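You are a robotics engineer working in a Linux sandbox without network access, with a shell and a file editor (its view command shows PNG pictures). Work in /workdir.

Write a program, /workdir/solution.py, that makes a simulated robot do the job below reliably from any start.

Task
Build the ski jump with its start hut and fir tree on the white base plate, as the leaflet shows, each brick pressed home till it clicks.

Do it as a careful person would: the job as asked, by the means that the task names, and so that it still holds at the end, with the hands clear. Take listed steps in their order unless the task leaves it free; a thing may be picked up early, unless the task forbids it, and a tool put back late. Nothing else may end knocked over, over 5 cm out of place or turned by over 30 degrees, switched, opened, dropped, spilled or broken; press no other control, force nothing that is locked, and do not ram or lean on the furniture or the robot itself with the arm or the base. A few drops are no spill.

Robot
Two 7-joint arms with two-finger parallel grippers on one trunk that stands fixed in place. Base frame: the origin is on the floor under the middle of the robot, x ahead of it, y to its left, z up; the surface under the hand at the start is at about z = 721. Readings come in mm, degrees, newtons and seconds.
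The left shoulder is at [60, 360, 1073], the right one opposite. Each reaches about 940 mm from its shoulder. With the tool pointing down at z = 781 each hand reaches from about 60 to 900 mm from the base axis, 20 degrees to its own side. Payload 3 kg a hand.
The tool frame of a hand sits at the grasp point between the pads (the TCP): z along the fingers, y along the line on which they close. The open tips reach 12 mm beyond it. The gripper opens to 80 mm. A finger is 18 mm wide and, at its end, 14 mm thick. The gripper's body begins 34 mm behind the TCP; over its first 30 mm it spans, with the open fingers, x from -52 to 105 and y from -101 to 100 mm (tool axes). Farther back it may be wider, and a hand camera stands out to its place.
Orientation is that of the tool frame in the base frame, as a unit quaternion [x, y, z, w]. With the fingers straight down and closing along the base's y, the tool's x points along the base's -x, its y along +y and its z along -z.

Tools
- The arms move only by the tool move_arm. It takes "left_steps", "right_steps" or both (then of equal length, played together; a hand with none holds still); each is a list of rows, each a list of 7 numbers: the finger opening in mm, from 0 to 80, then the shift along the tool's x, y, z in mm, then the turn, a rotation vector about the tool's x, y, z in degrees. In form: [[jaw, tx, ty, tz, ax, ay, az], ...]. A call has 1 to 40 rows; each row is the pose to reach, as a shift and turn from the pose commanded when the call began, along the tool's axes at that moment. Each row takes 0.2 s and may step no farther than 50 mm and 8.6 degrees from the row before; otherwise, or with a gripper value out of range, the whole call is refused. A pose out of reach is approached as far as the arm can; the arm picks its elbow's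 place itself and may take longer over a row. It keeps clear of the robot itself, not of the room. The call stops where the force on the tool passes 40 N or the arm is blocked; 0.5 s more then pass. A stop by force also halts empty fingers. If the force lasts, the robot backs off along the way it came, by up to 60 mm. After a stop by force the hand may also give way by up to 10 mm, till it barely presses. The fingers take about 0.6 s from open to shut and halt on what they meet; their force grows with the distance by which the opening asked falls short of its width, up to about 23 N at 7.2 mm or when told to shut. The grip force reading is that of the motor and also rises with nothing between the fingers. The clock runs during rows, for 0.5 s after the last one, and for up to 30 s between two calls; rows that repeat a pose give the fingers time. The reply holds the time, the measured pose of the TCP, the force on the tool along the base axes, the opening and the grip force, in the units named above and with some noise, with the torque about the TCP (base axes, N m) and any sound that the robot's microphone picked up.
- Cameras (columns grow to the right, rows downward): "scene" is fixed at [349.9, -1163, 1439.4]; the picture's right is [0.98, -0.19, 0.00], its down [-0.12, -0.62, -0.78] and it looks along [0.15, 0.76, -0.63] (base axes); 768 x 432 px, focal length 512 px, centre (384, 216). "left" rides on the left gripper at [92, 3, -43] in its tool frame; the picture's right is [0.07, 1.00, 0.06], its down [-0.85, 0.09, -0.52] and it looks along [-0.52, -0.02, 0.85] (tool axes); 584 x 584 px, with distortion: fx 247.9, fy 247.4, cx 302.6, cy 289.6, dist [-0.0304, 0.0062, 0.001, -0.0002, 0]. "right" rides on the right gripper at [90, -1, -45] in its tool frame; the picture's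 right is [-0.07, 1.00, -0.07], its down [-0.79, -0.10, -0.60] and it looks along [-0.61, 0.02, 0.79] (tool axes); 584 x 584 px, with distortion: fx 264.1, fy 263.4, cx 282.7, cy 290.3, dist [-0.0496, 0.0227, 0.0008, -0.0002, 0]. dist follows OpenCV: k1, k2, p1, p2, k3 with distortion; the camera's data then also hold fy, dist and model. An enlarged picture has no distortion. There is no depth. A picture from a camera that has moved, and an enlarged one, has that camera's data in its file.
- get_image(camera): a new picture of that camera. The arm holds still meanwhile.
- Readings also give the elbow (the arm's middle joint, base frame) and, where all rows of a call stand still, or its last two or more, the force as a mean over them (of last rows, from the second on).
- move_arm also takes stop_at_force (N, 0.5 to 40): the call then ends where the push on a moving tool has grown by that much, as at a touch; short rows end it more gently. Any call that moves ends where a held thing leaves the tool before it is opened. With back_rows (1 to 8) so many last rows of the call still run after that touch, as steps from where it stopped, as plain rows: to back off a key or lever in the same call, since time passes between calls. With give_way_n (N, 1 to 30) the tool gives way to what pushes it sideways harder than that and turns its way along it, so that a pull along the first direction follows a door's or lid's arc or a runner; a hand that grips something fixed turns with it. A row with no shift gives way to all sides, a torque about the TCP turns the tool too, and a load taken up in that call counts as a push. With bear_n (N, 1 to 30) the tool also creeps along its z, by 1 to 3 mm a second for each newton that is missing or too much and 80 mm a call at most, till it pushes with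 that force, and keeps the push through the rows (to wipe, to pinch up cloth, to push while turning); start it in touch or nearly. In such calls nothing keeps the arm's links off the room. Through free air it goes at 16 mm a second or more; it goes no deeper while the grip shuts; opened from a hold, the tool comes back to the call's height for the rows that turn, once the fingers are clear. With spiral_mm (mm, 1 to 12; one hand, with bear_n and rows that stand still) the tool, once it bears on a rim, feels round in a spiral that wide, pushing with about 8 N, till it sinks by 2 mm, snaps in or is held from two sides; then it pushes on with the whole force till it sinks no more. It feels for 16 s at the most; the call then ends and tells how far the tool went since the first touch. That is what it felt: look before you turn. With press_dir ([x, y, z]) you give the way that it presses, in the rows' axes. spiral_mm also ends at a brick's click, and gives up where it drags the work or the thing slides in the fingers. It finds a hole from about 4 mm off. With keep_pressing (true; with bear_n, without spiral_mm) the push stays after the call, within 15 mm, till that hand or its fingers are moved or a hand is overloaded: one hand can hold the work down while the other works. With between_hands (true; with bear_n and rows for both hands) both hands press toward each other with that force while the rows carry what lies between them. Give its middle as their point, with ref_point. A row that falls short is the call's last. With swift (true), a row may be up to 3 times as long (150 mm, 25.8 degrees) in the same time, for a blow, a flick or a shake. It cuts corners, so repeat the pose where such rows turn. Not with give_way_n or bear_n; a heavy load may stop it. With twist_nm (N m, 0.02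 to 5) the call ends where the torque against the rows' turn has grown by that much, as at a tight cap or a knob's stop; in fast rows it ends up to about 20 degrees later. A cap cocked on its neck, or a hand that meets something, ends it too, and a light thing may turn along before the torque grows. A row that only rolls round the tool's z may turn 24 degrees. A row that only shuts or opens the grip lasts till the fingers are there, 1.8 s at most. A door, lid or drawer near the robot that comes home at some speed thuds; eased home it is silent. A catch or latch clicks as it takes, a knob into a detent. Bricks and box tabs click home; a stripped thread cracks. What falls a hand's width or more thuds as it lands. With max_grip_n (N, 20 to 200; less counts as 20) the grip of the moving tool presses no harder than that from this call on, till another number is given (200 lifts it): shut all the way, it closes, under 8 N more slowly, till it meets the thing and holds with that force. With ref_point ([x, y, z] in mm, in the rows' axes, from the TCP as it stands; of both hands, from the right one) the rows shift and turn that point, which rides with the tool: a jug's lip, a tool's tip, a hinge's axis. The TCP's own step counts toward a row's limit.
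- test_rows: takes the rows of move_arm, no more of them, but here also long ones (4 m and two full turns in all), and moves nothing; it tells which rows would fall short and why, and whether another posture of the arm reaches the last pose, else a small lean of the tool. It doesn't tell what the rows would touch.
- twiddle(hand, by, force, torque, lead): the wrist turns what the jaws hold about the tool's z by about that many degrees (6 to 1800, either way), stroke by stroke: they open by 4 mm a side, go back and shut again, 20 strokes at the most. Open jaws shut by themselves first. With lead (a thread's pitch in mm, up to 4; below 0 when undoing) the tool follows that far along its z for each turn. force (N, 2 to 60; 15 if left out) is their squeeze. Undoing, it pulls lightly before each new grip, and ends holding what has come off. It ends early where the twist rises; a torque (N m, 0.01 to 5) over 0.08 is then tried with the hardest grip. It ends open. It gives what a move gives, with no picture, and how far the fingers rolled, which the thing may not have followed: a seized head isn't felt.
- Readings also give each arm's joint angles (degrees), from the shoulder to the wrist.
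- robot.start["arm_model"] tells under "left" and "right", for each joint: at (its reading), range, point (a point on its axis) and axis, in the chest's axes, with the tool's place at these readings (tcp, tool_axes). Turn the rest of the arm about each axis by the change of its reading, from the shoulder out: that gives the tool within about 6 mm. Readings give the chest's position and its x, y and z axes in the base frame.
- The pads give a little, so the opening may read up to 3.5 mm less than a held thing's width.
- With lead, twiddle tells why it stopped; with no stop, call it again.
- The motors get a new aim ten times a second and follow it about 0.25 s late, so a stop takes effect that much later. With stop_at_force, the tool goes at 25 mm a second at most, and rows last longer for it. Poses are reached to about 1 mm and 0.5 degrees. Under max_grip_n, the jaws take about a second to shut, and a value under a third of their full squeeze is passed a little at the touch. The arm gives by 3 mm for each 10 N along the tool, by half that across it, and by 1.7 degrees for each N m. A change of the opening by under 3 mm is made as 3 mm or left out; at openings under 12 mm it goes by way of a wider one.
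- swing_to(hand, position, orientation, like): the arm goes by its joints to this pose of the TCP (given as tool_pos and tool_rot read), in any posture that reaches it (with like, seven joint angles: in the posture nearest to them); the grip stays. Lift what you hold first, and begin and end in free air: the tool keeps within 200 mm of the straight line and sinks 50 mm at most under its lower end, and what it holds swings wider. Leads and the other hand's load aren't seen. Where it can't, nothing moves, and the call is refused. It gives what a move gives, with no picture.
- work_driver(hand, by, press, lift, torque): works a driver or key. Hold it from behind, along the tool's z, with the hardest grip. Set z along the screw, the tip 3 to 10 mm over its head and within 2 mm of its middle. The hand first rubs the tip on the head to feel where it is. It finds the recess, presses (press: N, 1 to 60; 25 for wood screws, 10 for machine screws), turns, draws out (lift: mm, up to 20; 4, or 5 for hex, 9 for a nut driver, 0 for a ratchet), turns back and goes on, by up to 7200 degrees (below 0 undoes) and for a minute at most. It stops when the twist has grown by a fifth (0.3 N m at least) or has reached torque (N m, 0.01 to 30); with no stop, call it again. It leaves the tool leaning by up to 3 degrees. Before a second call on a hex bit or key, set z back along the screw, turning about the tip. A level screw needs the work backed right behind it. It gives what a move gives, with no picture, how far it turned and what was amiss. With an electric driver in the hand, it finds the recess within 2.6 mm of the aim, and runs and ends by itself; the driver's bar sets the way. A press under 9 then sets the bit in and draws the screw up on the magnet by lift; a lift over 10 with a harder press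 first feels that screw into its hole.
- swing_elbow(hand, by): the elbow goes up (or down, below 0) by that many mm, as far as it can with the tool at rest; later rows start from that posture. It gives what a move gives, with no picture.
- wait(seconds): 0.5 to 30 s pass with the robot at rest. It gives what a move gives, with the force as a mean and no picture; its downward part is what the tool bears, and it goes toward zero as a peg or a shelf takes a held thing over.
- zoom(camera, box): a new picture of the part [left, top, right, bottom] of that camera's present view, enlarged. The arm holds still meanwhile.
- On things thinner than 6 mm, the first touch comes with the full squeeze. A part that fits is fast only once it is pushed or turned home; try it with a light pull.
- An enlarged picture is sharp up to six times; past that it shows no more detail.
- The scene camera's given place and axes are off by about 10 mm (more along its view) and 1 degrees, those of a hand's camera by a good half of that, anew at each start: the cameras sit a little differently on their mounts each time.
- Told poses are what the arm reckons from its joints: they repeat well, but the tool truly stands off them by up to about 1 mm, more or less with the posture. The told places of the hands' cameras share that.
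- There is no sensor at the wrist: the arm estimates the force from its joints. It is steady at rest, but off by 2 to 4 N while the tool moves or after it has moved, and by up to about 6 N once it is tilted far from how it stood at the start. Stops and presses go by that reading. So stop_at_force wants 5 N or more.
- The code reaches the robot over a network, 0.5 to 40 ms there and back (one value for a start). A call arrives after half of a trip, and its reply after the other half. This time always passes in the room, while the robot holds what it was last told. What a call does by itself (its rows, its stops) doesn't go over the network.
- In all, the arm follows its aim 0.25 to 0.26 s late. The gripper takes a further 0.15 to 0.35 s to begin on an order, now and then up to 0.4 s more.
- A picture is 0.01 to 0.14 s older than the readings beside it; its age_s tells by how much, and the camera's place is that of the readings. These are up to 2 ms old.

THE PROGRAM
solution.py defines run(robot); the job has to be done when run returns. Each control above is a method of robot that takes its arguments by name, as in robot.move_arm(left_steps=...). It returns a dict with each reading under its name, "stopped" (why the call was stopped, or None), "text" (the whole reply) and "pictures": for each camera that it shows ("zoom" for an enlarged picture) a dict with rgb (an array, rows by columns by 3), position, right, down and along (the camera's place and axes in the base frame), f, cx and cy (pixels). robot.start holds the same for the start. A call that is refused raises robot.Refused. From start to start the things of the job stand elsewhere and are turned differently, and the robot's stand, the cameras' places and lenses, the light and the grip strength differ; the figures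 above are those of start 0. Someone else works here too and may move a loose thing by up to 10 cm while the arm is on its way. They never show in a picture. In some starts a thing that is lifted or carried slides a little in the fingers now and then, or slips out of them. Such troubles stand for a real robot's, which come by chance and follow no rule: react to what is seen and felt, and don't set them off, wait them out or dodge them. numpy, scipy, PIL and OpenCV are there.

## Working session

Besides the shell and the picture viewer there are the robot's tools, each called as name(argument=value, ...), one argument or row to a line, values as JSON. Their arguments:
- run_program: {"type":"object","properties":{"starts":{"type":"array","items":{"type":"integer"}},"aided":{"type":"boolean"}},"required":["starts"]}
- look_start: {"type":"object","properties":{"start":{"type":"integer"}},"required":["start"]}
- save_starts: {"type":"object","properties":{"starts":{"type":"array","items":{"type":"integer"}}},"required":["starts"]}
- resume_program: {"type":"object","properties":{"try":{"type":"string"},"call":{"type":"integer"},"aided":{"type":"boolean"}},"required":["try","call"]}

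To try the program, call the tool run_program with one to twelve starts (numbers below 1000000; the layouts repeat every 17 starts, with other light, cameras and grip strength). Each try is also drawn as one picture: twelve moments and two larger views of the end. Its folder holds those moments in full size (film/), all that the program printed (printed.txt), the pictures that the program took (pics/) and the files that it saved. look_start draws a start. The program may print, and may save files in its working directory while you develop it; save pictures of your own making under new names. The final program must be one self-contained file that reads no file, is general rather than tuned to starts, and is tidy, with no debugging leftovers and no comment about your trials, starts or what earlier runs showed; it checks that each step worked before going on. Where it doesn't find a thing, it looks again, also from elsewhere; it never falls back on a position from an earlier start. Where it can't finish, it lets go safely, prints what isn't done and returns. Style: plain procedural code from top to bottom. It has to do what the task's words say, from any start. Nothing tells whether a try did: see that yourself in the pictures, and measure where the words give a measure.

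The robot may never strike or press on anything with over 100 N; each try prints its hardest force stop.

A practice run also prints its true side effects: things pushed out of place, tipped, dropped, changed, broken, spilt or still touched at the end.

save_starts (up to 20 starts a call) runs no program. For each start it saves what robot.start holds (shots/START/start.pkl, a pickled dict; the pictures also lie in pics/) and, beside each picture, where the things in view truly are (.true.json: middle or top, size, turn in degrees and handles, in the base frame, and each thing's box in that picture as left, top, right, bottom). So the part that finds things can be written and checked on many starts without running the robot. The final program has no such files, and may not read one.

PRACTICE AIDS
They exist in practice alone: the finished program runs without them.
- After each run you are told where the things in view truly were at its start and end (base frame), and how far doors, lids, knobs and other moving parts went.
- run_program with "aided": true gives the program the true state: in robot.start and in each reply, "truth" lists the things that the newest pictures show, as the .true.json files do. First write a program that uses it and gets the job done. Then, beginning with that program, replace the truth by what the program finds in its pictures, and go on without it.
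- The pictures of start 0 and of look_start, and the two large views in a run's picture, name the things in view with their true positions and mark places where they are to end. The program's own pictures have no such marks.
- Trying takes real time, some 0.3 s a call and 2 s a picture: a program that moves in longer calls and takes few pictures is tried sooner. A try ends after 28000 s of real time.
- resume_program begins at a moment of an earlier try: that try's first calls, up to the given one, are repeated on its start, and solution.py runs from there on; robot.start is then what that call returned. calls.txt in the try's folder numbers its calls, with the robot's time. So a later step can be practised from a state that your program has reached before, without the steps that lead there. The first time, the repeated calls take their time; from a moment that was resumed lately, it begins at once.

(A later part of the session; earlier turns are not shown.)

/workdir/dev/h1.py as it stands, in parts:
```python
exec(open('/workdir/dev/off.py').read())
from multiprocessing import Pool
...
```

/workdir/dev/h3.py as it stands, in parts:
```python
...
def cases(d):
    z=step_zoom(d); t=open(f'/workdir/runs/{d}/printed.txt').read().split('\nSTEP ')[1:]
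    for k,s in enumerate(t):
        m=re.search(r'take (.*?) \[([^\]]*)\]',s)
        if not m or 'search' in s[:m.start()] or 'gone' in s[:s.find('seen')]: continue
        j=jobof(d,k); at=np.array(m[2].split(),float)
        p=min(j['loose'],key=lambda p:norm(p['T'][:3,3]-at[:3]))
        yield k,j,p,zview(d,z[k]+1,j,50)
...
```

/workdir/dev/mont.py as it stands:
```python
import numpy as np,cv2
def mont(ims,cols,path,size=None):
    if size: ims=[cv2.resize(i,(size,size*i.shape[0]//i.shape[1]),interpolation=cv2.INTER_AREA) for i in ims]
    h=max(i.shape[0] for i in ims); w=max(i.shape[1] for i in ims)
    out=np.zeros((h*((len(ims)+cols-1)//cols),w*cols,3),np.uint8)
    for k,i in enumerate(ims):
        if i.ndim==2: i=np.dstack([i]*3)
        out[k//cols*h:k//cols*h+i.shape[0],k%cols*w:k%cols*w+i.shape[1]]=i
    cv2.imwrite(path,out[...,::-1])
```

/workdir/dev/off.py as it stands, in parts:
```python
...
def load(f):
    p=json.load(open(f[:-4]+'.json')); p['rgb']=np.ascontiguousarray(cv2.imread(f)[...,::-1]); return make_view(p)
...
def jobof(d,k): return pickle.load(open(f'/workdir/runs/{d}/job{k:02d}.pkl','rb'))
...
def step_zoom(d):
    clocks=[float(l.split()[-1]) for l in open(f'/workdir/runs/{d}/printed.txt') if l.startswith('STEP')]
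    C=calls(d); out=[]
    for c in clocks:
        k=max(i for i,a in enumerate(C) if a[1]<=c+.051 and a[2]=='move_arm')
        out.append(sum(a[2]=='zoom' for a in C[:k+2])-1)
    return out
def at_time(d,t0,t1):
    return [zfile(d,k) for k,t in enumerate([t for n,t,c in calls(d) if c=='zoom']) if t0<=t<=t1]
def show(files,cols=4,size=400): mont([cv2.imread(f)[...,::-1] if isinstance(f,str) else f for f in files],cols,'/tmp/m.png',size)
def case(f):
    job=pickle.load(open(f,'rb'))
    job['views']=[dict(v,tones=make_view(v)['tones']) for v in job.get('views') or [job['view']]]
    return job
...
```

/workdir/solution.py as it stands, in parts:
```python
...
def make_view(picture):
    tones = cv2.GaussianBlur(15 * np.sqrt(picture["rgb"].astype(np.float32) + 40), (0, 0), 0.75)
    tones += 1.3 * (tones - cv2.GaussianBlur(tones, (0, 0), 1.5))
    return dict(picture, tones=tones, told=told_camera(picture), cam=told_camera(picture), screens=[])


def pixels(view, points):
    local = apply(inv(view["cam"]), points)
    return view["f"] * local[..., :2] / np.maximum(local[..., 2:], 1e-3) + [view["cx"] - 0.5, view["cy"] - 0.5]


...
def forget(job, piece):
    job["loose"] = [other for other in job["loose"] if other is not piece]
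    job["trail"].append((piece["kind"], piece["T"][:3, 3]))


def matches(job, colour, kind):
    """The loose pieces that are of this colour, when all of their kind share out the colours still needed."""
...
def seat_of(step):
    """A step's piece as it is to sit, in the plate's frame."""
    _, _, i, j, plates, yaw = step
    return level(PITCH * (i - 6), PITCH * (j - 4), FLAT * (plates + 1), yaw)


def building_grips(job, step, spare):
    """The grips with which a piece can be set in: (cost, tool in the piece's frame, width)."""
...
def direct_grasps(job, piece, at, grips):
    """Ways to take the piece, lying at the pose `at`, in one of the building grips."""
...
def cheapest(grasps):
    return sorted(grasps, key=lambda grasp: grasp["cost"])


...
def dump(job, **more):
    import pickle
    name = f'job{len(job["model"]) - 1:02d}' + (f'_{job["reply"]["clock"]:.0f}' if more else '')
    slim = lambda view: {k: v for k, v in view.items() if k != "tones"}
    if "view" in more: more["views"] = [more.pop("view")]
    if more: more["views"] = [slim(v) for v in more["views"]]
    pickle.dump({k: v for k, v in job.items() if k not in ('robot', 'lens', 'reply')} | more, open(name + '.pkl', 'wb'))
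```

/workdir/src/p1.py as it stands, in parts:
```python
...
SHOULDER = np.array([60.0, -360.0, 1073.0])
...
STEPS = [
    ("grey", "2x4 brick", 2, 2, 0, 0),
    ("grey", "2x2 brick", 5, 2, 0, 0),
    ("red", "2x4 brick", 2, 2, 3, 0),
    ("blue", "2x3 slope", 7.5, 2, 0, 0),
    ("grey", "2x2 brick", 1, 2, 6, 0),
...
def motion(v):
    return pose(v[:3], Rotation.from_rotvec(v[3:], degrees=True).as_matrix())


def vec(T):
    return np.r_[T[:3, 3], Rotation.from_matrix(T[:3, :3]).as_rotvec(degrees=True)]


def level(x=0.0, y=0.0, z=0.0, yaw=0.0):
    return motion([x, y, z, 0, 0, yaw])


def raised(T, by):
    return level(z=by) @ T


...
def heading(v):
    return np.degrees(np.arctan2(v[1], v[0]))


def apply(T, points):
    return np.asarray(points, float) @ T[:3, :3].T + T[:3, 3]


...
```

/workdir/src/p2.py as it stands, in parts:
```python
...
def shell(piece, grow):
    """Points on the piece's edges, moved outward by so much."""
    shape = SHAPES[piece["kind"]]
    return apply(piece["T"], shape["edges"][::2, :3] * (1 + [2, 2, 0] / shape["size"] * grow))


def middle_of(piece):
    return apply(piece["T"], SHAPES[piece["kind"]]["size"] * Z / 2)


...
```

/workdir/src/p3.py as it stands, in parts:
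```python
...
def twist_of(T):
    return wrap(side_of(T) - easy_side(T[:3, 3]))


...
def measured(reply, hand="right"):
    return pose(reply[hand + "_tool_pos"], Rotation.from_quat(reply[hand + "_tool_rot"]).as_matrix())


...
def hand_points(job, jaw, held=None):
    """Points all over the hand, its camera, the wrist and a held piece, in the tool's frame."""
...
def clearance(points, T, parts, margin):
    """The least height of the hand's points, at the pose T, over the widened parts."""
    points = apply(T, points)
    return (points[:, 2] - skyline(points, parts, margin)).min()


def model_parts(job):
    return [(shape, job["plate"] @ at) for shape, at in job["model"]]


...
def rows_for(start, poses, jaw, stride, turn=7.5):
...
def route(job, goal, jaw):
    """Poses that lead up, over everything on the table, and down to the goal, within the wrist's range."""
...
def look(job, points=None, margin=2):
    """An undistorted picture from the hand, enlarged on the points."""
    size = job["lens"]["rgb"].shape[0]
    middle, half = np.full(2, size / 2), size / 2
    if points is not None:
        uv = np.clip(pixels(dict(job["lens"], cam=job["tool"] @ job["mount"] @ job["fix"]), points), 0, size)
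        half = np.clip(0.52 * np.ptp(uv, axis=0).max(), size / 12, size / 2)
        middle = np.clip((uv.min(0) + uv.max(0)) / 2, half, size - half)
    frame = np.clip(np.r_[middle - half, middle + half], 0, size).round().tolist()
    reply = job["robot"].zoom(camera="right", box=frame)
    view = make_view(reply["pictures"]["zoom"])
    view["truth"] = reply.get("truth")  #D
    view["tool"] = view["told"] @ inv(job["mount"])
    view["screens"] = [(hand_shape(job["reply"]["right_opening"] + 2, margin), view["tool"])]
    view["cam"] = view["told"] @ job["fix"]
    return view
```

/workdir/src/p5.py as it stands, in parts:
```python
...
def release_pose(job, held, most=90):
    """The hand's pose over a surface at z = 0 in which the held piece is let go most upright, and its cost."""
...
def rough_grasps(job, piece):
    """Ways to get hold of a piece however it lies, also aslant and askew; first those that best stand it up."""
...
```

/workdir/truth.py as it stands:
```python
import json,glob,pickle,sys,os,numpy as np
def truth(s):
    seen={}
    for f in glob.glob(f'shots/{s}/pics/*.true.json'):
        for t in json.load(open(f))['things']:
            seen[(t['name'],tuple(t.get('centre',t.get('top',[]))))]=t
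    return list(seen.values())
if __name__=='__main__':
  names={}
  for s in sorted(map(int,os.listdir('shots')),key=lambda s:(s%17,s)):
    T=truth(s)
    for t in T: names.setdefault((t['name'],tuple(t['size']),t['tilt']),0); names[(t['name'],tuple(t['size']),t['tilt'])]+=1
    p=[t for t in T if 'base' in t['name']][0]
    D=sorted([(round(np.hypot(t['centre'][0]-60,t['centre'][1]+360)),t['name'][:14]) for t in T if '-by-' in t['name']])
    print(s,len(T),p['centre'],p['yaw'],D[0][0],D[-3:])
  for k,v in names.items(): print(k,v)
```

```bash
cd /workdir && cat > /tmp/a.py <<'E'
exec(open('/workdir/dev/off.py').read())
d='025_start12'
job=jobof(d,11); job['lens']=pickle.load(open('shots/12/start.pkl','rb'))['pictures']['right']; job['reply']=dict(right_opening=31.7)
step=STEPS[11]
piece=matches(job,*step[:2])[0]
grips=building_grips(job,step,None)
gs=cheapest(direct_grasps(job,piece,piece['T'],grips))
for g in gs[:3]: print(g['cost'],twist_of(piece['T']@g['G']))
g=gs[0]; forget(job,piece)
job['held']=dict(piece,T=g['held'],width=g['width'])
T=piece['T']@g['G']; T[2,3]=779; job['aim']=job['tool']=T
hover=raised(job['plate']@seat_of(step)@inv(g['held']),28)
path=route(job,hover,31.7)
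pts=hand_points(job,31.7,job['held'])
for P in path: print(P[:3,3],apply(inv(job['plate']),P[:3,3]),round(twist_of(P)),clearance(pts,P,model_parts(job),0),clearance(pts,P,model_parts(job),10))
pickle.dump((path),open('/tmp/path.pkl','wb'))
print(repr([p.round(5).tolist() for p in path])[:100])
open('/workdir/solution.py','w').write(open('/workdir/src/p1.py').read()+open('/workdir/src/p3.py').read()+f'''
PATH=np.array({[p.round(7).tolist() for p in path]})
def run(robot):
    aim=measured(robot.start); print(vec(aim), robot.start["right_opening"])
    robot.zoom(camera="scene",box=[330,110,530,260])
    for k in range(1,len(PATH),2):
        r=robot.move_arm(right_steps=rows_for(aim,list(PATH[k:k+2]),0,40)); aim=PATH[k:k+2][-1]
        print(r["text"][:500])
        robot.zoom(camera="scene",box=[330,110,530,260])
        robot.get_image(camera="right")
''')
p=pickle.load(open('shots/12/start.pkl','rb'))['pictures']['scene']; v=make_view(p); print(pixels(v,np.array([[738,-426,783],[555,-334,843.]])))
E
python /tmp/a.py
```

```text
1.4314502211381424 -44.87099754616605
1.6464953035168535 135.12900245383395
2.4314521059083605 -44.871751454253285
[ 737.33 -425.01  796.36] [124.11 -68.71  81.3 ] -45 85.60143464465966 56.772863216088126
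[ 719.   -415.95  796.36] [103.7  -67.44  81.3 ] -38 39.50143464465964 22.655434644659636
[ 700.66 -406.9   796.36] [ 83.29 -66.17  81.3 ] -32 41.85543464465957 22.655434644659636
[ 682.33 -397.84  803.95] [ 62.88 -64.9   88.9 ] -25 49.31938461538459 37.53461718942037
[ 663.99 -388.78  808.65] [ 42.47 -63.63  93.6 ] -19 49.096718306306116 40.04937576874886
[ 645.65 -379.73  816.69] [ 22.06 -62.36 101.64] -12 26.83808924339087 22.738089243390846
[ 627.32 -370.67  828.5 ] [  1.64 -61.08 113.45] -6 34.54600000000005 29.84709325232484
[ 608.98 -361.61  828.5 ] [-18.77 -59.81 113.45] 1 28.10442354491579 21.807910756609203
[ 590.65 -352.56  829.76] [-39.18 -58.54 114.71] 7 11.260043335231217 11.260043335231217
[ 572.31 -343.5   836.1 ] [-59.59 -57.27 121.05] 13 17.605021667615574 17.605021667615574
[ 553.97 -334.44  842.45] [-80.  -56.  127.4] 19 23.949999999999932 23.949999999999932
[ 553.97 -334.44  842.45] [-80.  -56.  127.4] 19 23.949999999999932 23.949999999999932
[[[-0.99564, 0.0933, 0.0, 737.3334], [0.0933, 0.99564, 0.0, -425.00956], [0.0, 0.0, -1.0, 796.35522]
[[437.57 255.49]
 [360.44 183.05]]
```

resume_program(
  try="025_start12",
  call=420,
)

```text
start 12: the program ran to its end; ended at 573 s after 19 calls; force stops 0; side effects: jump is still touched; picture: runs/026_start12/film.png
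truly, at the start (base frame, mm): white base plate middle [655.0, -306.0, 720.0], turned 157.0 degrees; grey two-by-four brick middle [518.0, -33.0, 727.0], turned 138.0 degrees; grey two-by-two brick middle [529.0, -158.0, 727.0], turned 158.0 degrees; blue two-by-three sloped brick middle [419.0, -206.0, 727.0], turned -19.0 degrees; red two-by-four brick middle [721.0, -527.0, 727.0], turned 132.0 degrees; blue two-by-three sloped brick middle [804.0, -627.0, 727.0], turned -53.0 degrees; grey two-by-two brick middle [607.0, -85.0, 727.0], turned 141.0 degrees; blue two-by-three sloped brick middle [887.0, -544.0, 727.0], turned 110.0 degrees; blue one-by-two building tile middle [388.0, -88.0, 718.0], turned -24.0 degrees; orange two-by-two sloped brick middle [662.0, -461.0, 727.0], turned 115.0 degrees; yellow three-by-four building plate middle [903.0, -449.0, 720.0], turned -56.0 degrees; red one-by-two window frame middle [739.0, -426.0, 736.0], turned -96.0 degrees; red one-by-two window frame middle [454.0, -28.0, 736.0], turned 136.0 degrees; black two-by-four building plate middle [332.0, -55.0, 720.0], turned -70.0 degrees; brown two-by-two brick middle [433.0, -147.0, 727.0], turned -71.0 degrees; red two-by-two sloped brick middle [503.0, -207.0, 727.0], turned 105.0 degrees
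truly, at the end (base frame, mm): white base plate middle [615.0, -309.0, 720.0], turned 147.0 degrees; grey two-by-four brick middle [544.0, -300.0, 733.0], turned -33.0 degrees; grey two-by-two brick middle [584.0, -327.0, 733.0], turned 57.0 degrees; blue two-by-three sloped brick middle [617.0, -349.0, 733.0], turned -33.0 degrees; red two-by-four brick middle [544.0, -300.0, 753.0], turned 147.0 degrees; blue two-by-three sloped brick middle [590.0, -331.0, 753.0], turned -33.0 degrees; grey two-by-two brick middle [530.0, -291.0, 772.0], turned 57.0 degrees; blue two-by-three sloped brick middle [564.0, -313.0, 772.0], turned -34.0 degrees; blue one-by-two building tile middle [644.0, -366.0, 725.0], turned 57.0 degrees; orange two-by-two sloped brick middle [664.0, -380.0, 733.0], turned 147.0 degrees; yellow three-by-four building plate middle [537.0, -296.0, 785.0], turned -123.0 degrees; red one-by-two window frame middle [554.0, -335.0, 812.0], turned -23.0 degrees; red one-by-two window frame middle [544.0, -271.0, 807.0], turned 146.0 degrees; black two-by-four building plate middle [332.0, -55.0, 720.0], turned -70.0 degrees; brown two-by-two brick middle [433.0, -147.0, 727.0], turned -71.0 degrees; red two-by-two sloped brick middle [503.0, -207.0, 727.0], turned 105.0 degrees
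: 568.6
left_tool_pos: [401.1, 359.3, 1073.2]
left_tool_rot: [-0.001, 1.0, 0.001, 0.0]
left_wrist_force: [1.1, 0.2, -1.3]
left_torque: [0.08, 0.19, 0.0]
left_opening: 80.1
left_grasp_force: 0.1
left_joint angles: [16.8, -39.2, -15.2, 153.4, -10.6, 65.1, 9.4]
left_elbow: [-66.2, 420.1, 1368.1]
right_tool_pos: [664.2, -388.1, 809.1]
right_tool_rot: [-0.204, 0.979, 0.001, 0.001]
right_wrist_force: [0.5, 0.3, -0.7]
right_torque: [0.14, 0.14, 0.22]
right_opening: 30.4
right_grasp_force: 39.1
rig
clock: 569.6
left_tool_pos: [401.2, 359.3, 1073.3]
left_tool_rot: [-0.001, 1.0, 0.001, 0.0]
left_wrist_force: [-0.7, 0.2, -0.9]
left_torque: [-0.08, -0.19, 0.11]
left_opening: 80.1
left_grasp_force: 0.0
left_joint angles: [16.7, -39.2, -15.2, 153.4, -10.6, 65.1, 9.4]
left_elbow: [-66.2, 421.0, 1368.2]
right_tool_pos: [627.8, -370.0, 828.0]
right_tool_rot: [-0.326, 0.946, 0.001, -0.001]
right_wrist_force: [0.0, 0.7, -1.1]
right_torque: [0.1, -0.08, 0.24]
right_opening: 30.4
right_grasp_force: 38.
clock: 570.6
left_tool_pos: [401.1, 359.3, 1073.3]
left_tool_rot: [-0.001, 1.0, 0.001, 0.0]
left_wrist_force: [-0.1, 1.3, 0.0]
left_torque: [-0.18, -0.07, 0.14]
left_opening: 80.1
left_grasp_force: 0.0
left_joint angles: [16.7, -39.2, -15.2, 153.4, -10.6, 65.1, 9.4]
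left_elbow: [-66.2, 421.0, 1368.2]
right_tool_pos: [591.3, -352.1, 829.9]
right_tool_rot: [-0.444, 0.896, -0.001, 0.0]
right_wrist_force: [-0.4, 0.7, -0.4]
right_torque: [0.07, 0.04, 0.18]
right_opening: 30.4
right_grasp_force: 39.2

clock: 571.6
left_tool_pos: [401.1, 359.3, 1073.3]
left_tool_rot: [-0.001, 1.0, 0.001, 0.0]
left_wrist_force: [-0.2, -1.1, -0.2]
left_torque: [0.22, 0.04, -0.02]
left_opening: 80.1
left_grasp_force: 0.0
left_joint angles: [16.7, -39.2, -15.2, 153.4, -10.6, 65.1, 9.4]
left_elbow: [-66.2, 421.0, 1368.2]
right_tool_pos: [554.9, -333.9, 842.9]
right_tool_rot: [-0.552, 0.834, 0.002, 0.0]
right_wrist_force: [1.1, -0.7, -1.0]
right_torque: [0.07, 0.22, 0.17]
right_opening: 24.2
right_grasp_force: 38.7

clock: 572.5
left_tool_pos: [401.0, 359.4, 1073.3]
left_tool_rot: [-0.001, 1.0, 0.001, 0.0]
left_wrist_force: [-0.2, -0.8, -0.2]
left_mean force: [-0.24, -0.85, -0.13]
left_torque: [0.19, 0.02, 0.0]
left_opening: 80.1
left_grasp_force: 0.1
left_joint angles: [16.7, -39.2, -15.2, 153.4, -10.6, 65.1, 9.4]
left_elbow: [-66.2, 421.0, 1368.2]
right_tool_pos: [555.2, -333.7, 842.8]
right_tool_rot: [-0.551, 0.834, 0.003, -0.001]
right_wrist_force: [1.0, -0.5, -0.8]
right_mean force: [1.01, -0.54, -0.72
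```

```bash
cd /workdir && head -c 600 runs/026_start12/printed.txt; grep -E 'right_opening|^clock' runs/026_start12/printed.txt | tr '\n' ' '; cat > /tmp/a.py <<'E'
exec(open('/workdir/dev/off.py').read())
fs=sorted(glob.glob('runs/026_start12/pics/*.png')); print([f[-13:] for f in fs])
show([f for f in fs if 'zoom' in f][-7:-1]+[f for f in fs if 'right' in f][-6:],6,260)
E
python /tmp/a.py
```

```text
[ 7.38900000e+02 -4.27300000e+02  7.97000000e+02  1.00778692e+01
  1.79602026e+02 -5.39885849e-01] 30.4
clock: 567.6
left_tool_pos: [401.1, 359.4, 1073.2]
left_tool_rot: [-0.001, 1.0, 0.001, 0.0]
left_wrist_force: [0.5, -0.8, -1.0]
left_torque: [0.13, 0.0, 0.21]
left_opening: 80.1
left_grasp_force: 0.1
left_joint angles: [16.7, -39.2, -15.3, 153.4, -10.6, 65.1, 9.4]
left_elbow: [-66.0, 421.0, 1368.0]
right_tool_pos: [700.8, -407.1, 796.6]
right_tool_rot: [-0.076, 0.997, 0.0, 0.001]
right_wrist_force: [1.3, 0.3, 0.5]
right_torque: [-0.04, 0.18, 0.21]
right_opening: 30.4
right_grasp_force: 39.4
clock: 567.6 right_opening: 30.4 clock: 568.6 right_opening: 30.4 clock: 569.6 right_opening: 30.4 clock: 570.6 right_opening: 30.4 clock: 571.6 right_opening: 24.2 clock: 572.5 ['/465_zoom.png', '/467_zoom.png', '468_right.png', '/470_zoom.png', '471_right.png', '/473_zoom.png', '474_right.png', '/476_zoom.png', '477_right.png', '/479_zoom.png', '480_right.png', '/482_zoom.png', '483_right.png']
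```

View /tmp/m.png

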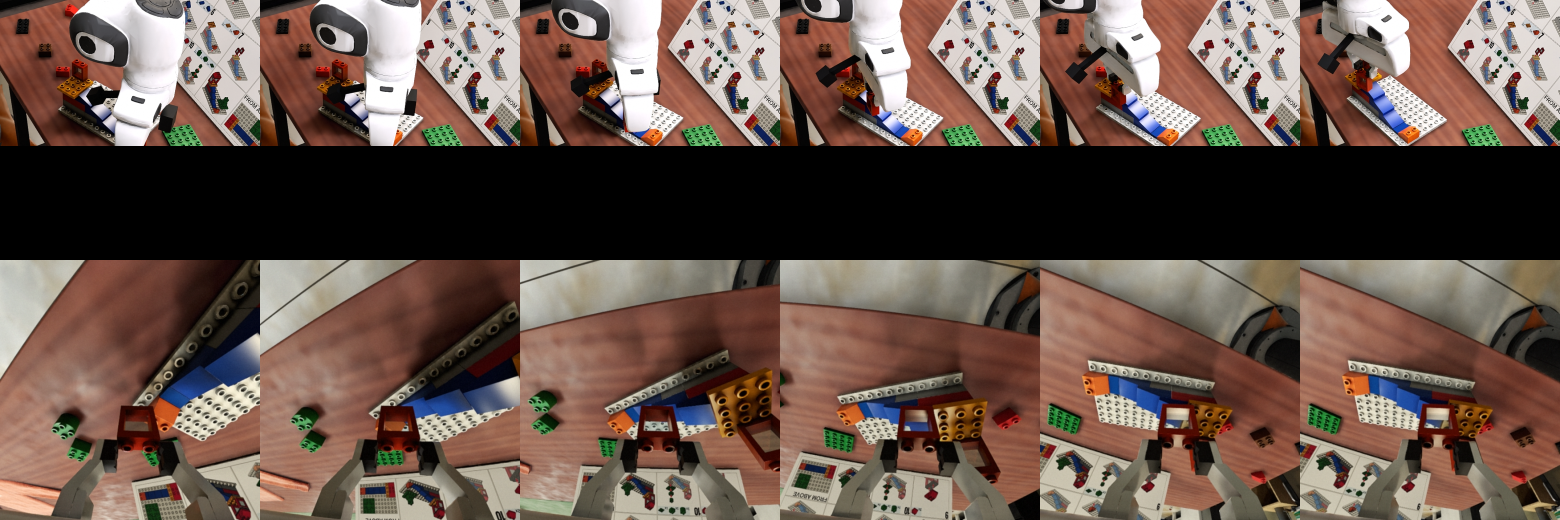

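```bash
cd /workdir && ls runs/025_start12/*.pkl | tail -32 | tr '\n' ' ' | sed 's/runs.025_start12.//g'; cat > /tmp/a.py <<'E'
exec(open('/workdir/dev/off.py').read())
f=sorted(glob.glob('runs/025_start12/job11_[67]??.pkl')); print(f)
job=case(f[2]); job['lens']=pickle.load(open('shots/12/start.pkl','rb'))['pictures']['right']; job['reply']=dict(right_opening=80)
piece=dict(kind='window',T=motion([646.64,-166.95,723.07,81.05,46.84,46.57]),fallen=True)
job['loose'].append(piece)
print(vec(job['easel'][0][1]), apply(inv(job['easel'][0][1]),middle_of(piece)))
t=time.time(); gs=rough_grasps(job,piece); print(time.time()-t,len(gs))
for g in gs[:14]:
    T=piece['T']@g['G']; R,c=release_pose(job,dict(piece,T=g['held']))
    print(round(g['cost'],2),'pick tilt',round(np.degrees(np.arcsin(T[2,0]))),'tw',round(twist_of(T)),'rel tilt',round(np.degrees(np.arcsin(R[2,0]))),'up',(R@g['held'])[2,2].round(2),'fall',apply(R,shell(dict(piece,T=g['held']),0))[:,2].min().round(1),g['held'][:3,3])
fs=at_time('025_start12',660,1100); print(len(fs))
show([fs[k] for k in (0,1,2,3,4,5,6)]+fs[-9:],4,400)
E
python /tmp/a.py
```

```text
job11_1368.pkl job11_1399.pkl job11_1412.pkl job11_1449.pkl job11_1470.pkl job11_1512.pkl job11_1543.pkl job11_1574.pkl job11_1611.pkl job11_1642.pkl job11_1675.pkl job11_1709.pkl job11_1734.pkl job11_1760.pkl job11_1784.pkl job11_1814.pkl job11_1840.pkl job11_1880.pkl job11_1904.pkl job11_1921.pkl job11_589.pkl job11_602.pkl job11_631.pkl job11_677.pkl job11_721.pkl job11_765.pkl job11_809.pkl job11_845.pkl job11_859.pkl job11_889.pkl job11_945.pkl job11_988.pkl ['runs/025_start12/job11_602.pkl', 'runs/025_start12/job11_631.pkl', 'runs/025_start12/job11_677.pkl', 'runs/025_start12/job11_721.pkl', 'runs/025_start12/job11_765.pkl']
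[ 810.84 -210.98  715.41    0.      0.    -49.52] [-121.99  -89.9     7.6 ]
0.8913607597351074 40
2.31 pick tilt 0 tw 88 rel tilt 63 up 0.89 fall 0.0 [-19.2    0.    18.44]
2.41 pick tilt 0 tw 88 rel tilt 61 up 0.87 fall -0.0 [-19.2    0.    11.44]
2.51 pick tilt 0 tw 88 rel tilt 62 up 0.88 fall -0.0 [-19.2    0.    14.44]
2.74 pick tilt 0 tw 88 rel tilt 61 up 0.87 fall -0.0 [-19.2    0.     8.44]
2.84 pick tilt 0 tw 103 rel tilt 60 up 0.86 fall -0.0 [-19.2    0.     5.94]
2.85 pick tilt 0 tw 89 rel tilt 66 up 0.91 fall 0.0 [-31.44   0.    18.44]
2.94 pick tilt 0 tw 103 rel tilt 61 up 0.87 fall -0.0 [-19.2    0.     8.44]
2.95 pick tilt -27 tw 58 rel tilt 60 up 1.0 fall -0.0 [-15.26   0.    20.35]
2.96 pick tilt -12 tw 103 rel tilt 61 up 0.96 fall -0.0 [-17.69   0.    17.1 ]
2.97 pick tilt -12 tw 87 rel tilt 55 up 0.92 fall 0.0 [-5.1   0.   17.49]
3.04 pick tilt -20 tw 58 rel tilt 61 up 0.99 fall 0.0 [-17.78  -0.    15.29]
3.06 pick tilt -12 tw 103 rel tilt 62 up 0.96 fall 0.0 [-17.07   0.    20.03]
3.06 pick tilt -12 tw 73 rel tilt 62 up 0.96 fall 0.0 [-17.07   0.    20.03]
3.08 pick tilt 0 tw 87 rel tilt 54 up 0.81 fall 0.0 [-6.96  0.   11.44]
68
```

View /tmp/m.png

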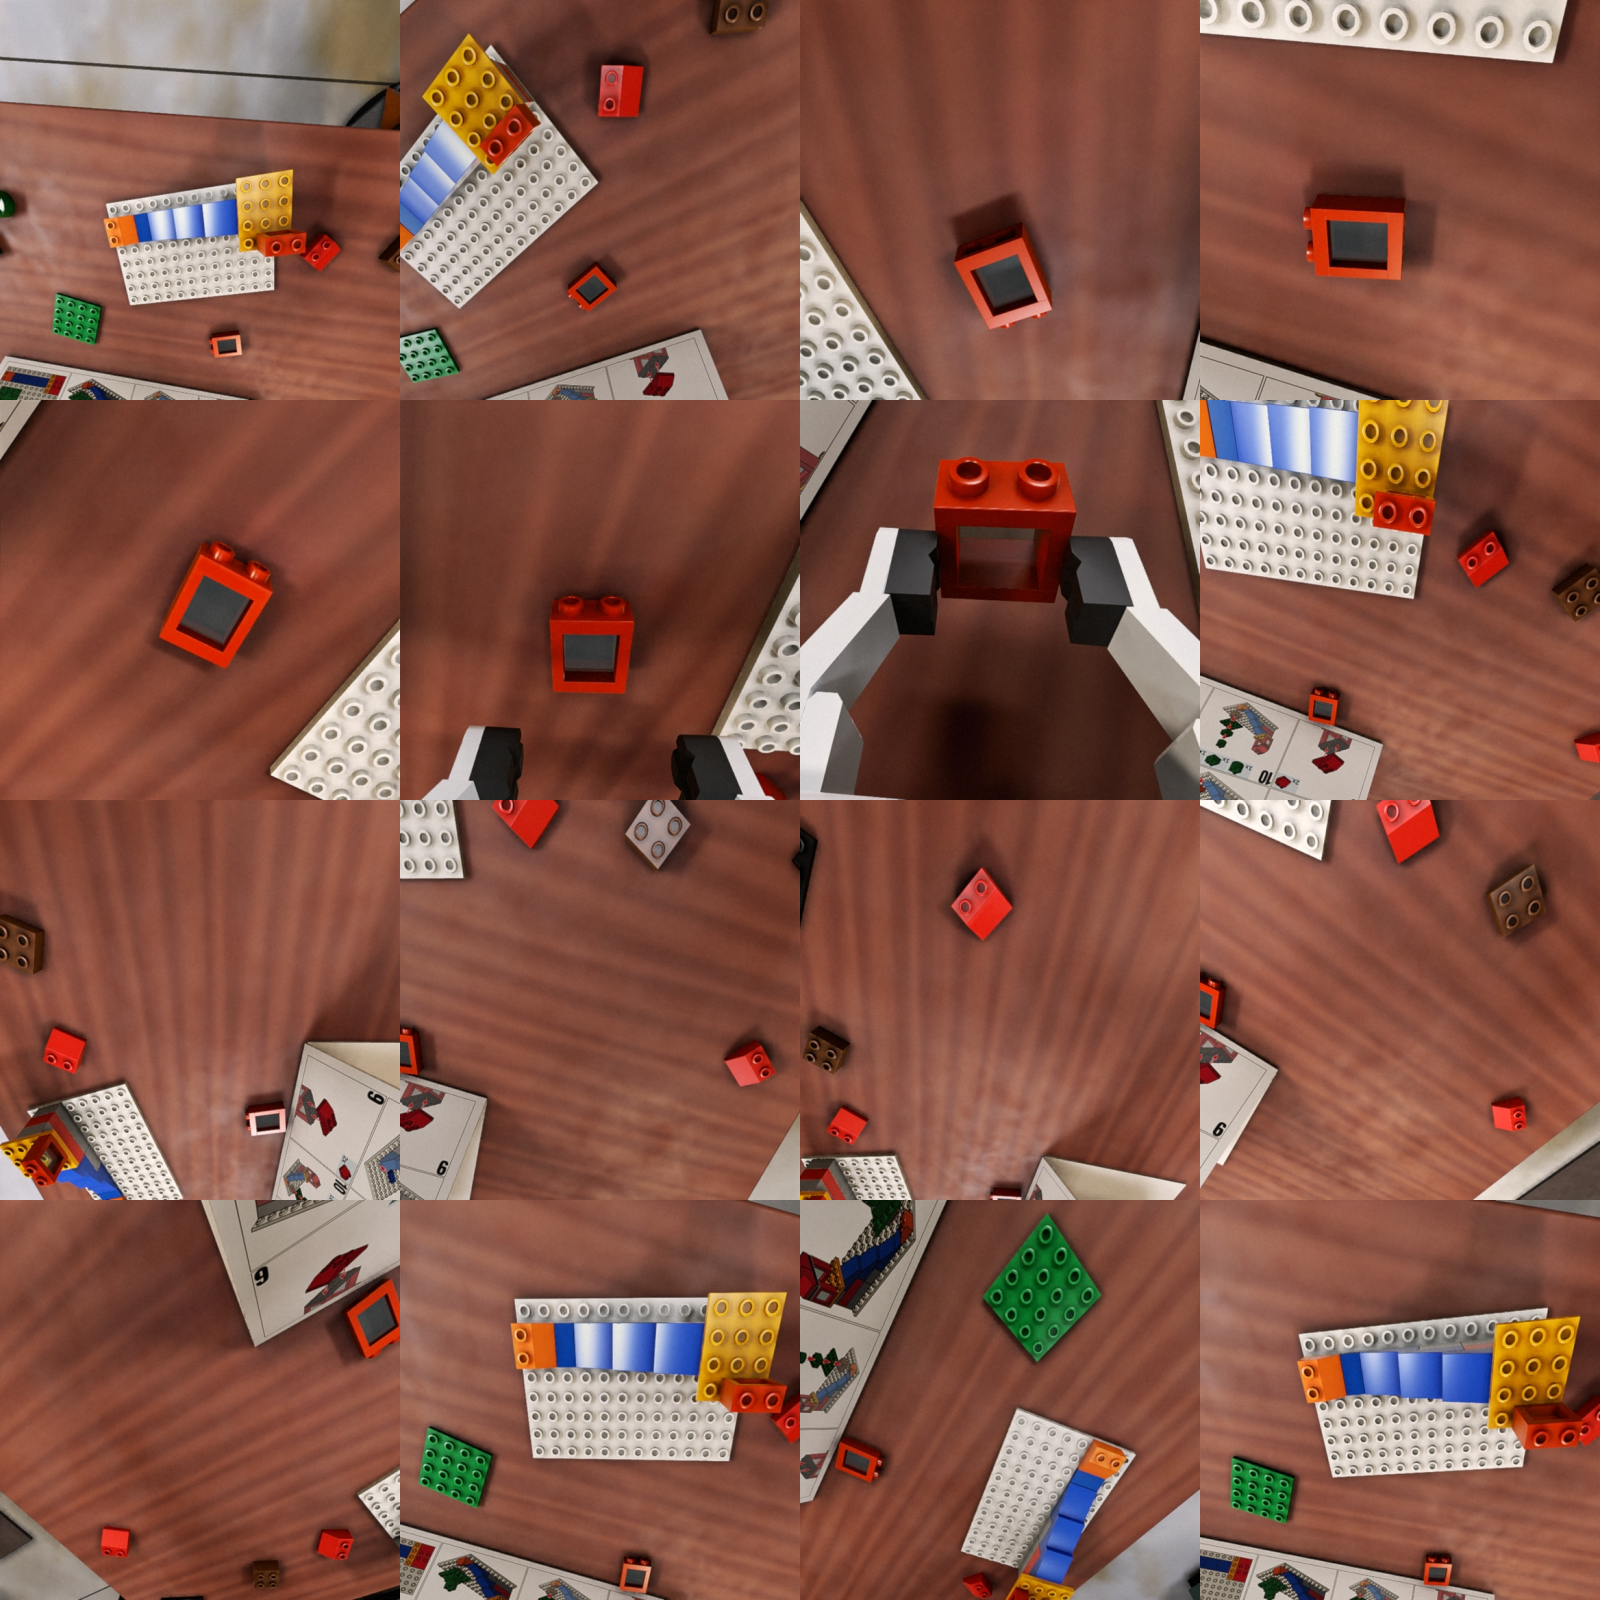

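```bash
cd /workdir && cat > dev/drag.py <<'E'
exec(open('/workdir/dev/off.py').read())
A=[]
for d in sorted(sum([glob.glob(f'/workdir/runs/{a}*') for a in sys.argv[1:]],[])):
    d=d.split('/')[-1]; t=open(f'/workdir/runs/{d}/printed.txt').read(); rows=[]
    for k,s in enumerate(t.split('\nSTEP ')[1:]):
        if s.count(' dab ')!=1 or 'seated' not in s: continue
        P=jobof(d,k)['plate']; s=s[s.index(' steer '):]
        arr=lambda l:[np.array(x.split(),float) for x in re.findall(r'\[([^\]]*)\]',l)]
        L=s.split('\n'); rest=arr(L[0])[1]; i=next(i for i,l in enumerate(L) if 'unload' in l)
        loads=[arr(l)[1]-(rest if 'dab' in l else 0) for l in L[1:i] if 'dab' in l or 'press' in l]
        acc=np.sum(loads[:-1],0)/8 if len(loads)>1 else np.zeros(3)
        m=next(l for l in L[i:] if 'model' in l); M=motion(arr(m)[0]*[1,1,0,0,0,1]); S=seat_of(STEPS[k])
        sh=(P@M@S)[:3,3]-(P@S)[:3,3]; R=level(yaw=-heading((P@S)[:3,3]-SHOULDER))[:3,:3]
        rows.append(np.r_[(R@acc)[:2],(R@sh)[:2],len(loads),k])
    rows=np.array(rows); A.append(rows); print(d,len(rows),rows.mean(0)[:5],rows.std(0)[:4])
A=np.vstack(A)
for c in (0,1): print(np.linalg.lstsq(np.c_[A[:,c],np.ones(len(A))],A[:,2+c],rcond=None)[:2])
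for k in range(19):
    if (A[:,5]==k).any(): print(k,A[A[:,5]==k].mean(0)[:5],end=';')
E
python dev/drag.py 025; echo; python dev/drag.py 022 021 | head -12
```

```text
025_start12 6 [-1.49 -0.02 -1.09 -0.43  6.  ] [0.73 0.19 0.52 0.46]
025_start15 13 [-0.96  0.01 -0.89 -0.09  5.15] [0.59 0.15 0.64 0.36]
025_start16 19 [-0.72  0.07 -0.97  0.23  4.26] [0.51 0.23 0.74 0.41]
025_start17 17 [-0.78  0.07 -0.9  -0.03  4.06] [0.57 0.23 0.75 0.47]
025_start20 13 [-1.15 -0.17 -1.07 -0.24  5.38] [0.46 0.22 1.07 0.8 ]
025_start21 7 [-1.01 -0.09 -1.18  0.28  4.43] [0.92 0.1  1.08 0.69]
(array([ 0.95, -0.1 ]), array([22.75]))
(array([ 0.81, -0.01]), array([22.63]))
0 [-1.82 -0.   -2.07  0.25  7.2 ];1 [-0.77  0.15 -0.82  0.1   4.33];2 [-1.27 -0.04 -1.67  0.01  4.75];3 [-1.7  -0.09 -1.87 -0.29  6.33];4 [-0.45 -0.06 -0.71 -0.11  3.83];5 [-1.33 -0.2  -1.65 -0.17  6.  ];6 [-0.71  0.07 -0.24  0.35  3.8 ];7 [-1.22  0.22 -0.86  0.26  5.4 ];8 [-0.76 -0.03 -0.82  0.21  3.25];9 [-1.01 -0.12 -0.32  0.24  5.5 ];10 [-0.23 -0.08 -0.37 -0.05  3.5 ];11 [-0.3   0.14 -0.48 -0.36  4.  ];12 [-1.14  0.16 -0.83 -0.    5.  ];13 [-0.29 -0.03 -0.71 -0.05  2.5 ];14 [-1.3  -0.12 -1.81 -0.62  6.5 ];15 [-0.33 -0.14 -0.2   0.01  3.5 ];16 [-0.07  0.02  0.08  0.13  2.  ];17 [-1.02  0.13 -1.   -0.02  4.5 ];18 [-0.54  0.04 -0.42 -0.16  4.  ];
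021_start0 3 [-1.47  0.02  0.03 -0.78  5.67] [0.33 0.21 0.52 0.24]
021_start2 6 [-1.1  -0.15 -0.18 -0.03  5.67] [0.74 0.31 0.28 0.52]
021_start5 12 [-0.9   0.07 -0.89 -0.06  4.58] [0.52 0.41 0.74 0.81]
021_start6 1 [-1.7   0.05 -0.59  0.05  6.  ] [0. 0. 0. 0.]
022_start10 11 [-1.29  0.13  0.61  0.02  5.64] [0.75 0.36 0.56 0.47]
022_start11 14 [-0.93 -0.11  0.57 -0.9   5.14] [0.53 0.25 0.31 0.49]
022_start12 7 [-0.94 -0.21  0.28  0.19  4.29] [0.77 0.22 0.53 1.01]
022_start13 17 [-0.84 -0.18  0.45 -0.51  4.88] [0.53 0.29 0.52 0.64]
022_start14 16 [-0.75 -0.07 -0.12 -0.91  4.5 ] [0.4  0.25 0.51 0.64]
022_start7 16 [-0.91  0.    0.2   0.24  4.88] [0.59 0.26 0.57 0.52]
(array([0.  , 0.13]), array([50.29]))
(array([ 0.34, -0.31]), array([60.34]))
```

```bash
cd /workdir && dev/lg 025_start15 | awk '/^STEP.*window/{f=1} /^STEP.*brown/{f=0} f' | grep -vE '^ (at|take|seen|down|shut|slack)' | cut -c1-150;  dev/lg 025_start15 | grep -B9 -A3 STOP | cut -c1-200; dev/lg 025_start16 | grep -B7 -A4 STOP | cut -c1-250
```

```text
STEP ('red', 'window', 1, 3.5, 10, 0) 356.8
 model [0.33 0.19 0.26 -0.16 -0 -0.08] 0.81 0.53 1351
 in hand [0.17 -0.27 0.34 -0.56 -0.13 0.13] 0.93 1
 steer [0.39 0.18 5.71 0.05 -0.22 -0.04] [-1 0.8 1.8]
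 dab [0.59 -0.02 3.11 0.12 -0.44 -0.04] [-0.1 1.1 5.2] aim [-0.19 -0.09]
 heard pop
 press -1.0 [0.69 0.28 0.91 0.05 -0.22 -0.04] [-0.5 -0.5 3.7]
 press -2.8 [0.59 0.28 0.41 0.12 -0.44 -0.04] [1.3 -0.9 4.4]
 heard click
 press -4.6 [0.99 0.38 0.01 -0.04 0.11 -0.04] [-1.5 -0.2 7.7]
 press -6.4 [0.99 0.48 0.01 -0.12 -0.03 -0.04] [-1.5 0 11.9]
 press -7.4 [0.99 0.48 0.01 -0.12 -0.03 -0.04] [-2.4 2 14.6]
 unload [0.3 0.5 1.4]
 model [-0.25 -0.82 0.12 -0.23 0.02 0.04] 0.79 0.5 1325
 seated [-0.08 0.46 -0.21 0.52 0.02 0.21] 0.88
 press 3.2 [0.4 0.34 3 -0.08 -0.14 -0.09] [-0.2 0 0 ]
 press 1.4 [0.4 0.14 1.6 -0.08 -0.14 -0.09] [-0.4 0.1 0.4]
 press -0.4 [0.5 0.34 0.9 -0.08 -0.14 -0.09] [-0.5 0.6 2.8]
 press -2.2 [0.9 0.64 0.8 -0.12 -0.4 -0.09] [-1.3 1.1 7.1]
 press -4.0 [0.9 0.74 0.7 -0.12 -0.4 -0.09] [-1.4 0.2 11.5]
 press -5.8 [1.1 0.74 0.4 -0.12 -0.4 -0.09] [-1.9 0.2 13.5]
 heard pop
 press -7.6 [1.5 1.04 0.2 -0.09 -0.5 -0.09] [-0.8 2.5 17.1]
 press -9.4 [1.6 1.14 0.2 -0.05 -0.61 -0.09] [-2.5 0.3 21.4]
 press -11.2 [2 1.34 0.3 -0.05 -0.61 -0.09] [-1.2 2.2 23.2]
 press -13.0 [2.3 1.54 0.2 -0.02 -0.72 -0.2 ] [-1.7 0.6 27.3]
 heard pop, click
 model [-0.86 -2.61 -0.24 -0.11 0.01 0.36] 0.69 0.45 1395
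 seated [-0.02 1.04 -0.86 -2.64 -0.1 -0.33] 0.92
STEP ('red', 'window', 1, 0.5, 10, 0) 395.1
 model [-0.14 0.01 0.36 -0.18 -0.04 -0.09] 0.66 0.42 1596
 in hand [0.07 -0.39 0.11 0.01 0.1 0.07] 0.92 1
 steer [0.47 0.2 5.96 0.15 -0.23 0.18] [-0.4 0.3 2.2]
 dab [0.27 -0.2 2.56 0.15 -0.23 0.18] [-2.4 1.3 7.1] aim [-0.23 -0.1 ]
 heard pop
 press -1.0 [0.17 -0.3 0.56 -0.17 0.04 -0.29] [-1.2 -0.3 4.1]
 heard click
 press -2.8 [-0.03 -0.3 0.16 -0.07 -0.29 -0.29] [0.5 -0.4 5.3]
 press -4.6 [0.57 -0.4 -0.14 -0.07 -0.29 -0.29] [-0.2 0.2 8.8]
 press -6.4 [0.57 -0.5 -0.24 0.1 -0.48 -0.29] [-2.7 1.1 13.5]
 unload [-0.3 0.2 2.8]
 model [0.04 -0.33 0.34 0.15 0.03 0.02] 0.73 0.43 1567
 seated [-0.05 0.53 -0.46 -0.46 -0.2 0.16] 0.84
 press 3.2 [0.51 -0.32 3.24 0.07 -0.22 0.09] [0.1 0 -0.5]
 press 1.4 [0.31 -0.32 1.24 -0.08 -0.14 0.09] [0.1 0.1 -0.2]
 press -0.4 [0.21 0.08 0.44 -0.08 -0.14 0.09] [-0.2 0.5 2 ]
 press -2.2 [0.21 0.08 0.44 0.07 -0.22 0.09] [-1.3 0.2 5.3]
 press -4.0 [0.31 0.08 0.34 0.07 -0.22 0.09] [-2.6 0.3 9.8]
 press -5.8 [0.21 -0.02 0.34 -0.01 -0.36 0.09] [-1.9 0 13.9]
 press -7.6 [0.21 -0.02 0.34 0.02 -0.47 0.09] [-3.4 0 18.5]
 press -9.4 [0.21 -0.02 0.34 0.02 -0.47 0.09] [-4.5 -0.1 21.1]
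 press -11.2 [0.01 -0.12 0.24 0.06 -0.58 0.09] [-4 -0.5 24.9]
 press -13.0 [0.01 -0.22 0.14 0.09 -0.69 0.09] [-5.3 -0.3 29.4]
 press -14.5 [-0.09 -0.22 0.14 0.01 -0.83 0.09] [-3.5 -0.1 31.5]
 model [-1.29 -1.08 -0.56 -0.08 -0.11 0.09] 0.71 0.39 1555
 seated [0.04 0.07 -0.54 0.87 0.15 -0.2 ] 0.86
 steer [0.47 0.55 5.8 -0.11 -0.27 -0.01] [0.4 -0.3 2.1]
 dab [1.57 0.75 4.2 -0 -0.06 -0.01] [-1.9 -1 12.3] aim [-0.24 -0.28]
 in hand [-0.08 -0 0.02 0.01 0.01 -0.01] 0.89 1
 dab [0.07 0.15 3.6 0.04 -0.22 -0.01] [-1.7 -1.2 8.9] aim [-1.02 -0.65]
 press -1.0 [0.03 0.21 3.42 0.1 -0.37 -0.02] [-1.8 -0.9 10.9]
 press -2.8 [0.03 0.21 3.32 0.1 -0.37 -0.02] [-2.6 -1 13.1]
 press -4.6 [0.23 0.31 2.82 0.1 -0.37 -0.02] [-4 -0.9 17.3]
 press -6.4 [0.23 0.31 2.72 0.15 -0.53 -0.02] [-2.7 1.1 19.6]
 heard click
 STOP 168.1 stopped in row 1 (right hand): the force on the tool passed its limit at 40 N (the readings are from after the stop); the commanded pose is now the measured one [601.5 -376.1 755.2] [-0.4 
 press 0.0 [0.33 0.51 0.02 0.05 -0.47 -0.02] [-0.8 -0.7 3 ]
 unload [0.4 -1.2 1.8]
 model [-0.44 0.26 -0.2 0.03 0.1 0.17] 0.8 0.65 862
 slack 4.1 side 0 twist 85 [10.2, 31.6, -9.9, 117.2, 10.3, 32.3, -136.6]
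 steer [-0.88 0.12 5.55 -0.13 -0.09 -0.24] [-1 1.8 2.3]
 dab [0.02 0.32 3.15 -0.13 -0.09 -0.24] [-3.7 2.2 7.6] aim [0.44 -0.06]
 press -1.0 [0.12 0.22 2.95 0.01 0.22 0.12] [-1.2 -0.8 6.7]
 press -2.8 [0.22 0.12 0.95 0.01 0.22 0.27] [-1.4 -0.8 7 ]
 heard click
 press -4.6 [-0.18 0.12 -0.65 0.07 0.07 0.28] [-1.5 0.3 8.3]
 STOP 572.3 stopped in row 1 (right hand): the force on the tool passed its limit at 40 N (the readings are from after the stop); the commanded pose is now the measured one [652.6 -359.4 780.7] [-0.4 1.7 0.5]
 unload [-0.4 1.7 0.5]
 model [-0.35 -0.44 0.1 -0.02 0.13 0.02] 0.84 0.5 1267
 seated [0.5 -0.01 0.19 -0.24 -0.88 0.24] 0.79
STEP ('green', 'round brick', 9, 6, 7, 0) 574.9
```

```bash
cd /workdir && cat runs/0[12]*/printed.txt | grep -E '^ *heard' | sort | uniq -c; dev/ck 016 017 018 019 020 021 022 | sed 's/([^)]*)//g' | cut -c1-260
```

```text
    313    heard click
      9    heard pop
      1    heard pop, click
      2    heard thud
      2 heard: click
016_start0 0:0.2 1:-0.3 2:-0.5 3:
016_start1 0:0.1 1:-0.4 2:-0.3 3:-0.1 4:0.2 5:-0.2 6:
016_start2 0:
017_start0 0:-1.4 1:0.0 2:-0.3 3:-0.3 4:-0.0 5:-0.8
017_start1 0:-0.3 1:0.1 2:-0.4 3:-0.2 4:0.1 5:-0.1
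017_start2 0:
018_start0 0:
018_start1 0:-0.4 1:-0.2 2:-0.3 3:-0.1 4:-0.0 5:-0.4 6:1.0 7:0.1 8:0.0 9:0.1 10:-0.1 11:0.1 12:-0.0 13:0.3 14:-0.0 15:-0.1 16:-1.1 17:thudSTOP
018_start4 0:0.0 1:-0.2 2:-0.5 3:-0.3 4:0.1 5:-0.1 6:unload
019_start0 0:0.9 1:-0.3 2:-0.4 3:-0.1 4:-0.1 5:-0.1 6:0.8 7:
019_start2 0:0.1 1:-0.2 2:-0.0 3:-0.3 4:-0.1 5:-0.5 6:
019_start4 0:-0.2 1:-0.2 2:0.1 3:-0.1 4:-0.1 5:-0.4 6:-1.2 7:-0.2 8:0.1 9:-0.7 10:0.6 11:-0.2 12:-0.2 13:0.1 14:-0.2 15:thudat,0.1 16:-0.2 17:-0.3 18:-0.4
019_start5 0:-0.6 1:-0.8 2:-0.5 3:-0.4 4:0.0 5:-0.1 6:
020_start0 
021_start0 0:0.2 1:-0.3 2:-0.1 3:-0.0 4:0.2 5:-0.4 6:
021_start2 0:-2.8 1:-0.3 2:-0.1 3:-0.3 4:0.0 5:0.2 6:
021_start5 0:-0.2 1:0.1 2:-0.1 3:-0.4 4:0.2 5:0.2 6:1.1 7:-0.3 8:0.1 9:-0.2 10:-0.1 11:0.0 12:-0.2 13:
021_start6 0:-0.4 1:
022_start10 0:-0.4 1:-0.7 2:-0.6 3:0.0 4:-0.1 5:-0.1 6:1.1 7:-0.4 8:0.6 9:-0.7 10:0.6 11:0.1 12:-0.2 13:0.5 14:0.5,popmodel 15:0.8 16:
022_start11 0:-0.4 1:-0.1 2:0.3 3:-0.2 4:-0.3 5:-0.3 6:1.4 7:-0.4 8:-0.2 9:-0.3 10:-0.5 11:-0.2 12:-0.1 13:0.1 14:0.3 15:0.2 16:0.2 17:0.2 18:-0.2
022_start12 0:0.1 1:-0.1 2:0.2 3:-0.1 4:-0.0 5:-0.3 6:0.7 7:-0.2 8:-0.0 9:0.3 10:-0.1,popmodel 11:-0.1 12:0.0 13:3.7 14:pop-3.8,pop-3.9,popunload,model
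022_start13 0:0.2 1:-0.1 2:-0.3 3:-0.2 4:0.2 5:-0.3 6:0.2 7:-0.2 8:-0.1 9:-0.4 10:0.0 11:-0.5 12:-0.5 13:-0.5 14:-0.2 15:-0.5 16:-1.6 17:-0.1 18:-0.4
022_start14 0:-0.4 1:0.1 2:-0.1 3:0.1 4:-0.3 5:-0.1 6:0.6 7:-0.4 8:-0.2 9:-0.0 10:0.1 11:-0.1 12:-0.2 13:-0.1 14:-0.2 15:0.2 16:-1.6 17:0.1 18:0.0
022_start7 0:0.3 1:0.2 2:0.1 3:0.4 4:-0.1 5:0.1 6:1.4 7:0.1 8:0.3 9:-0.3 10:0.4 11:0.1 12:-0.2 13:-0.1 14:-0.1 15:-0.0 16:-0.7 17:-0.1 18:-0.6
```

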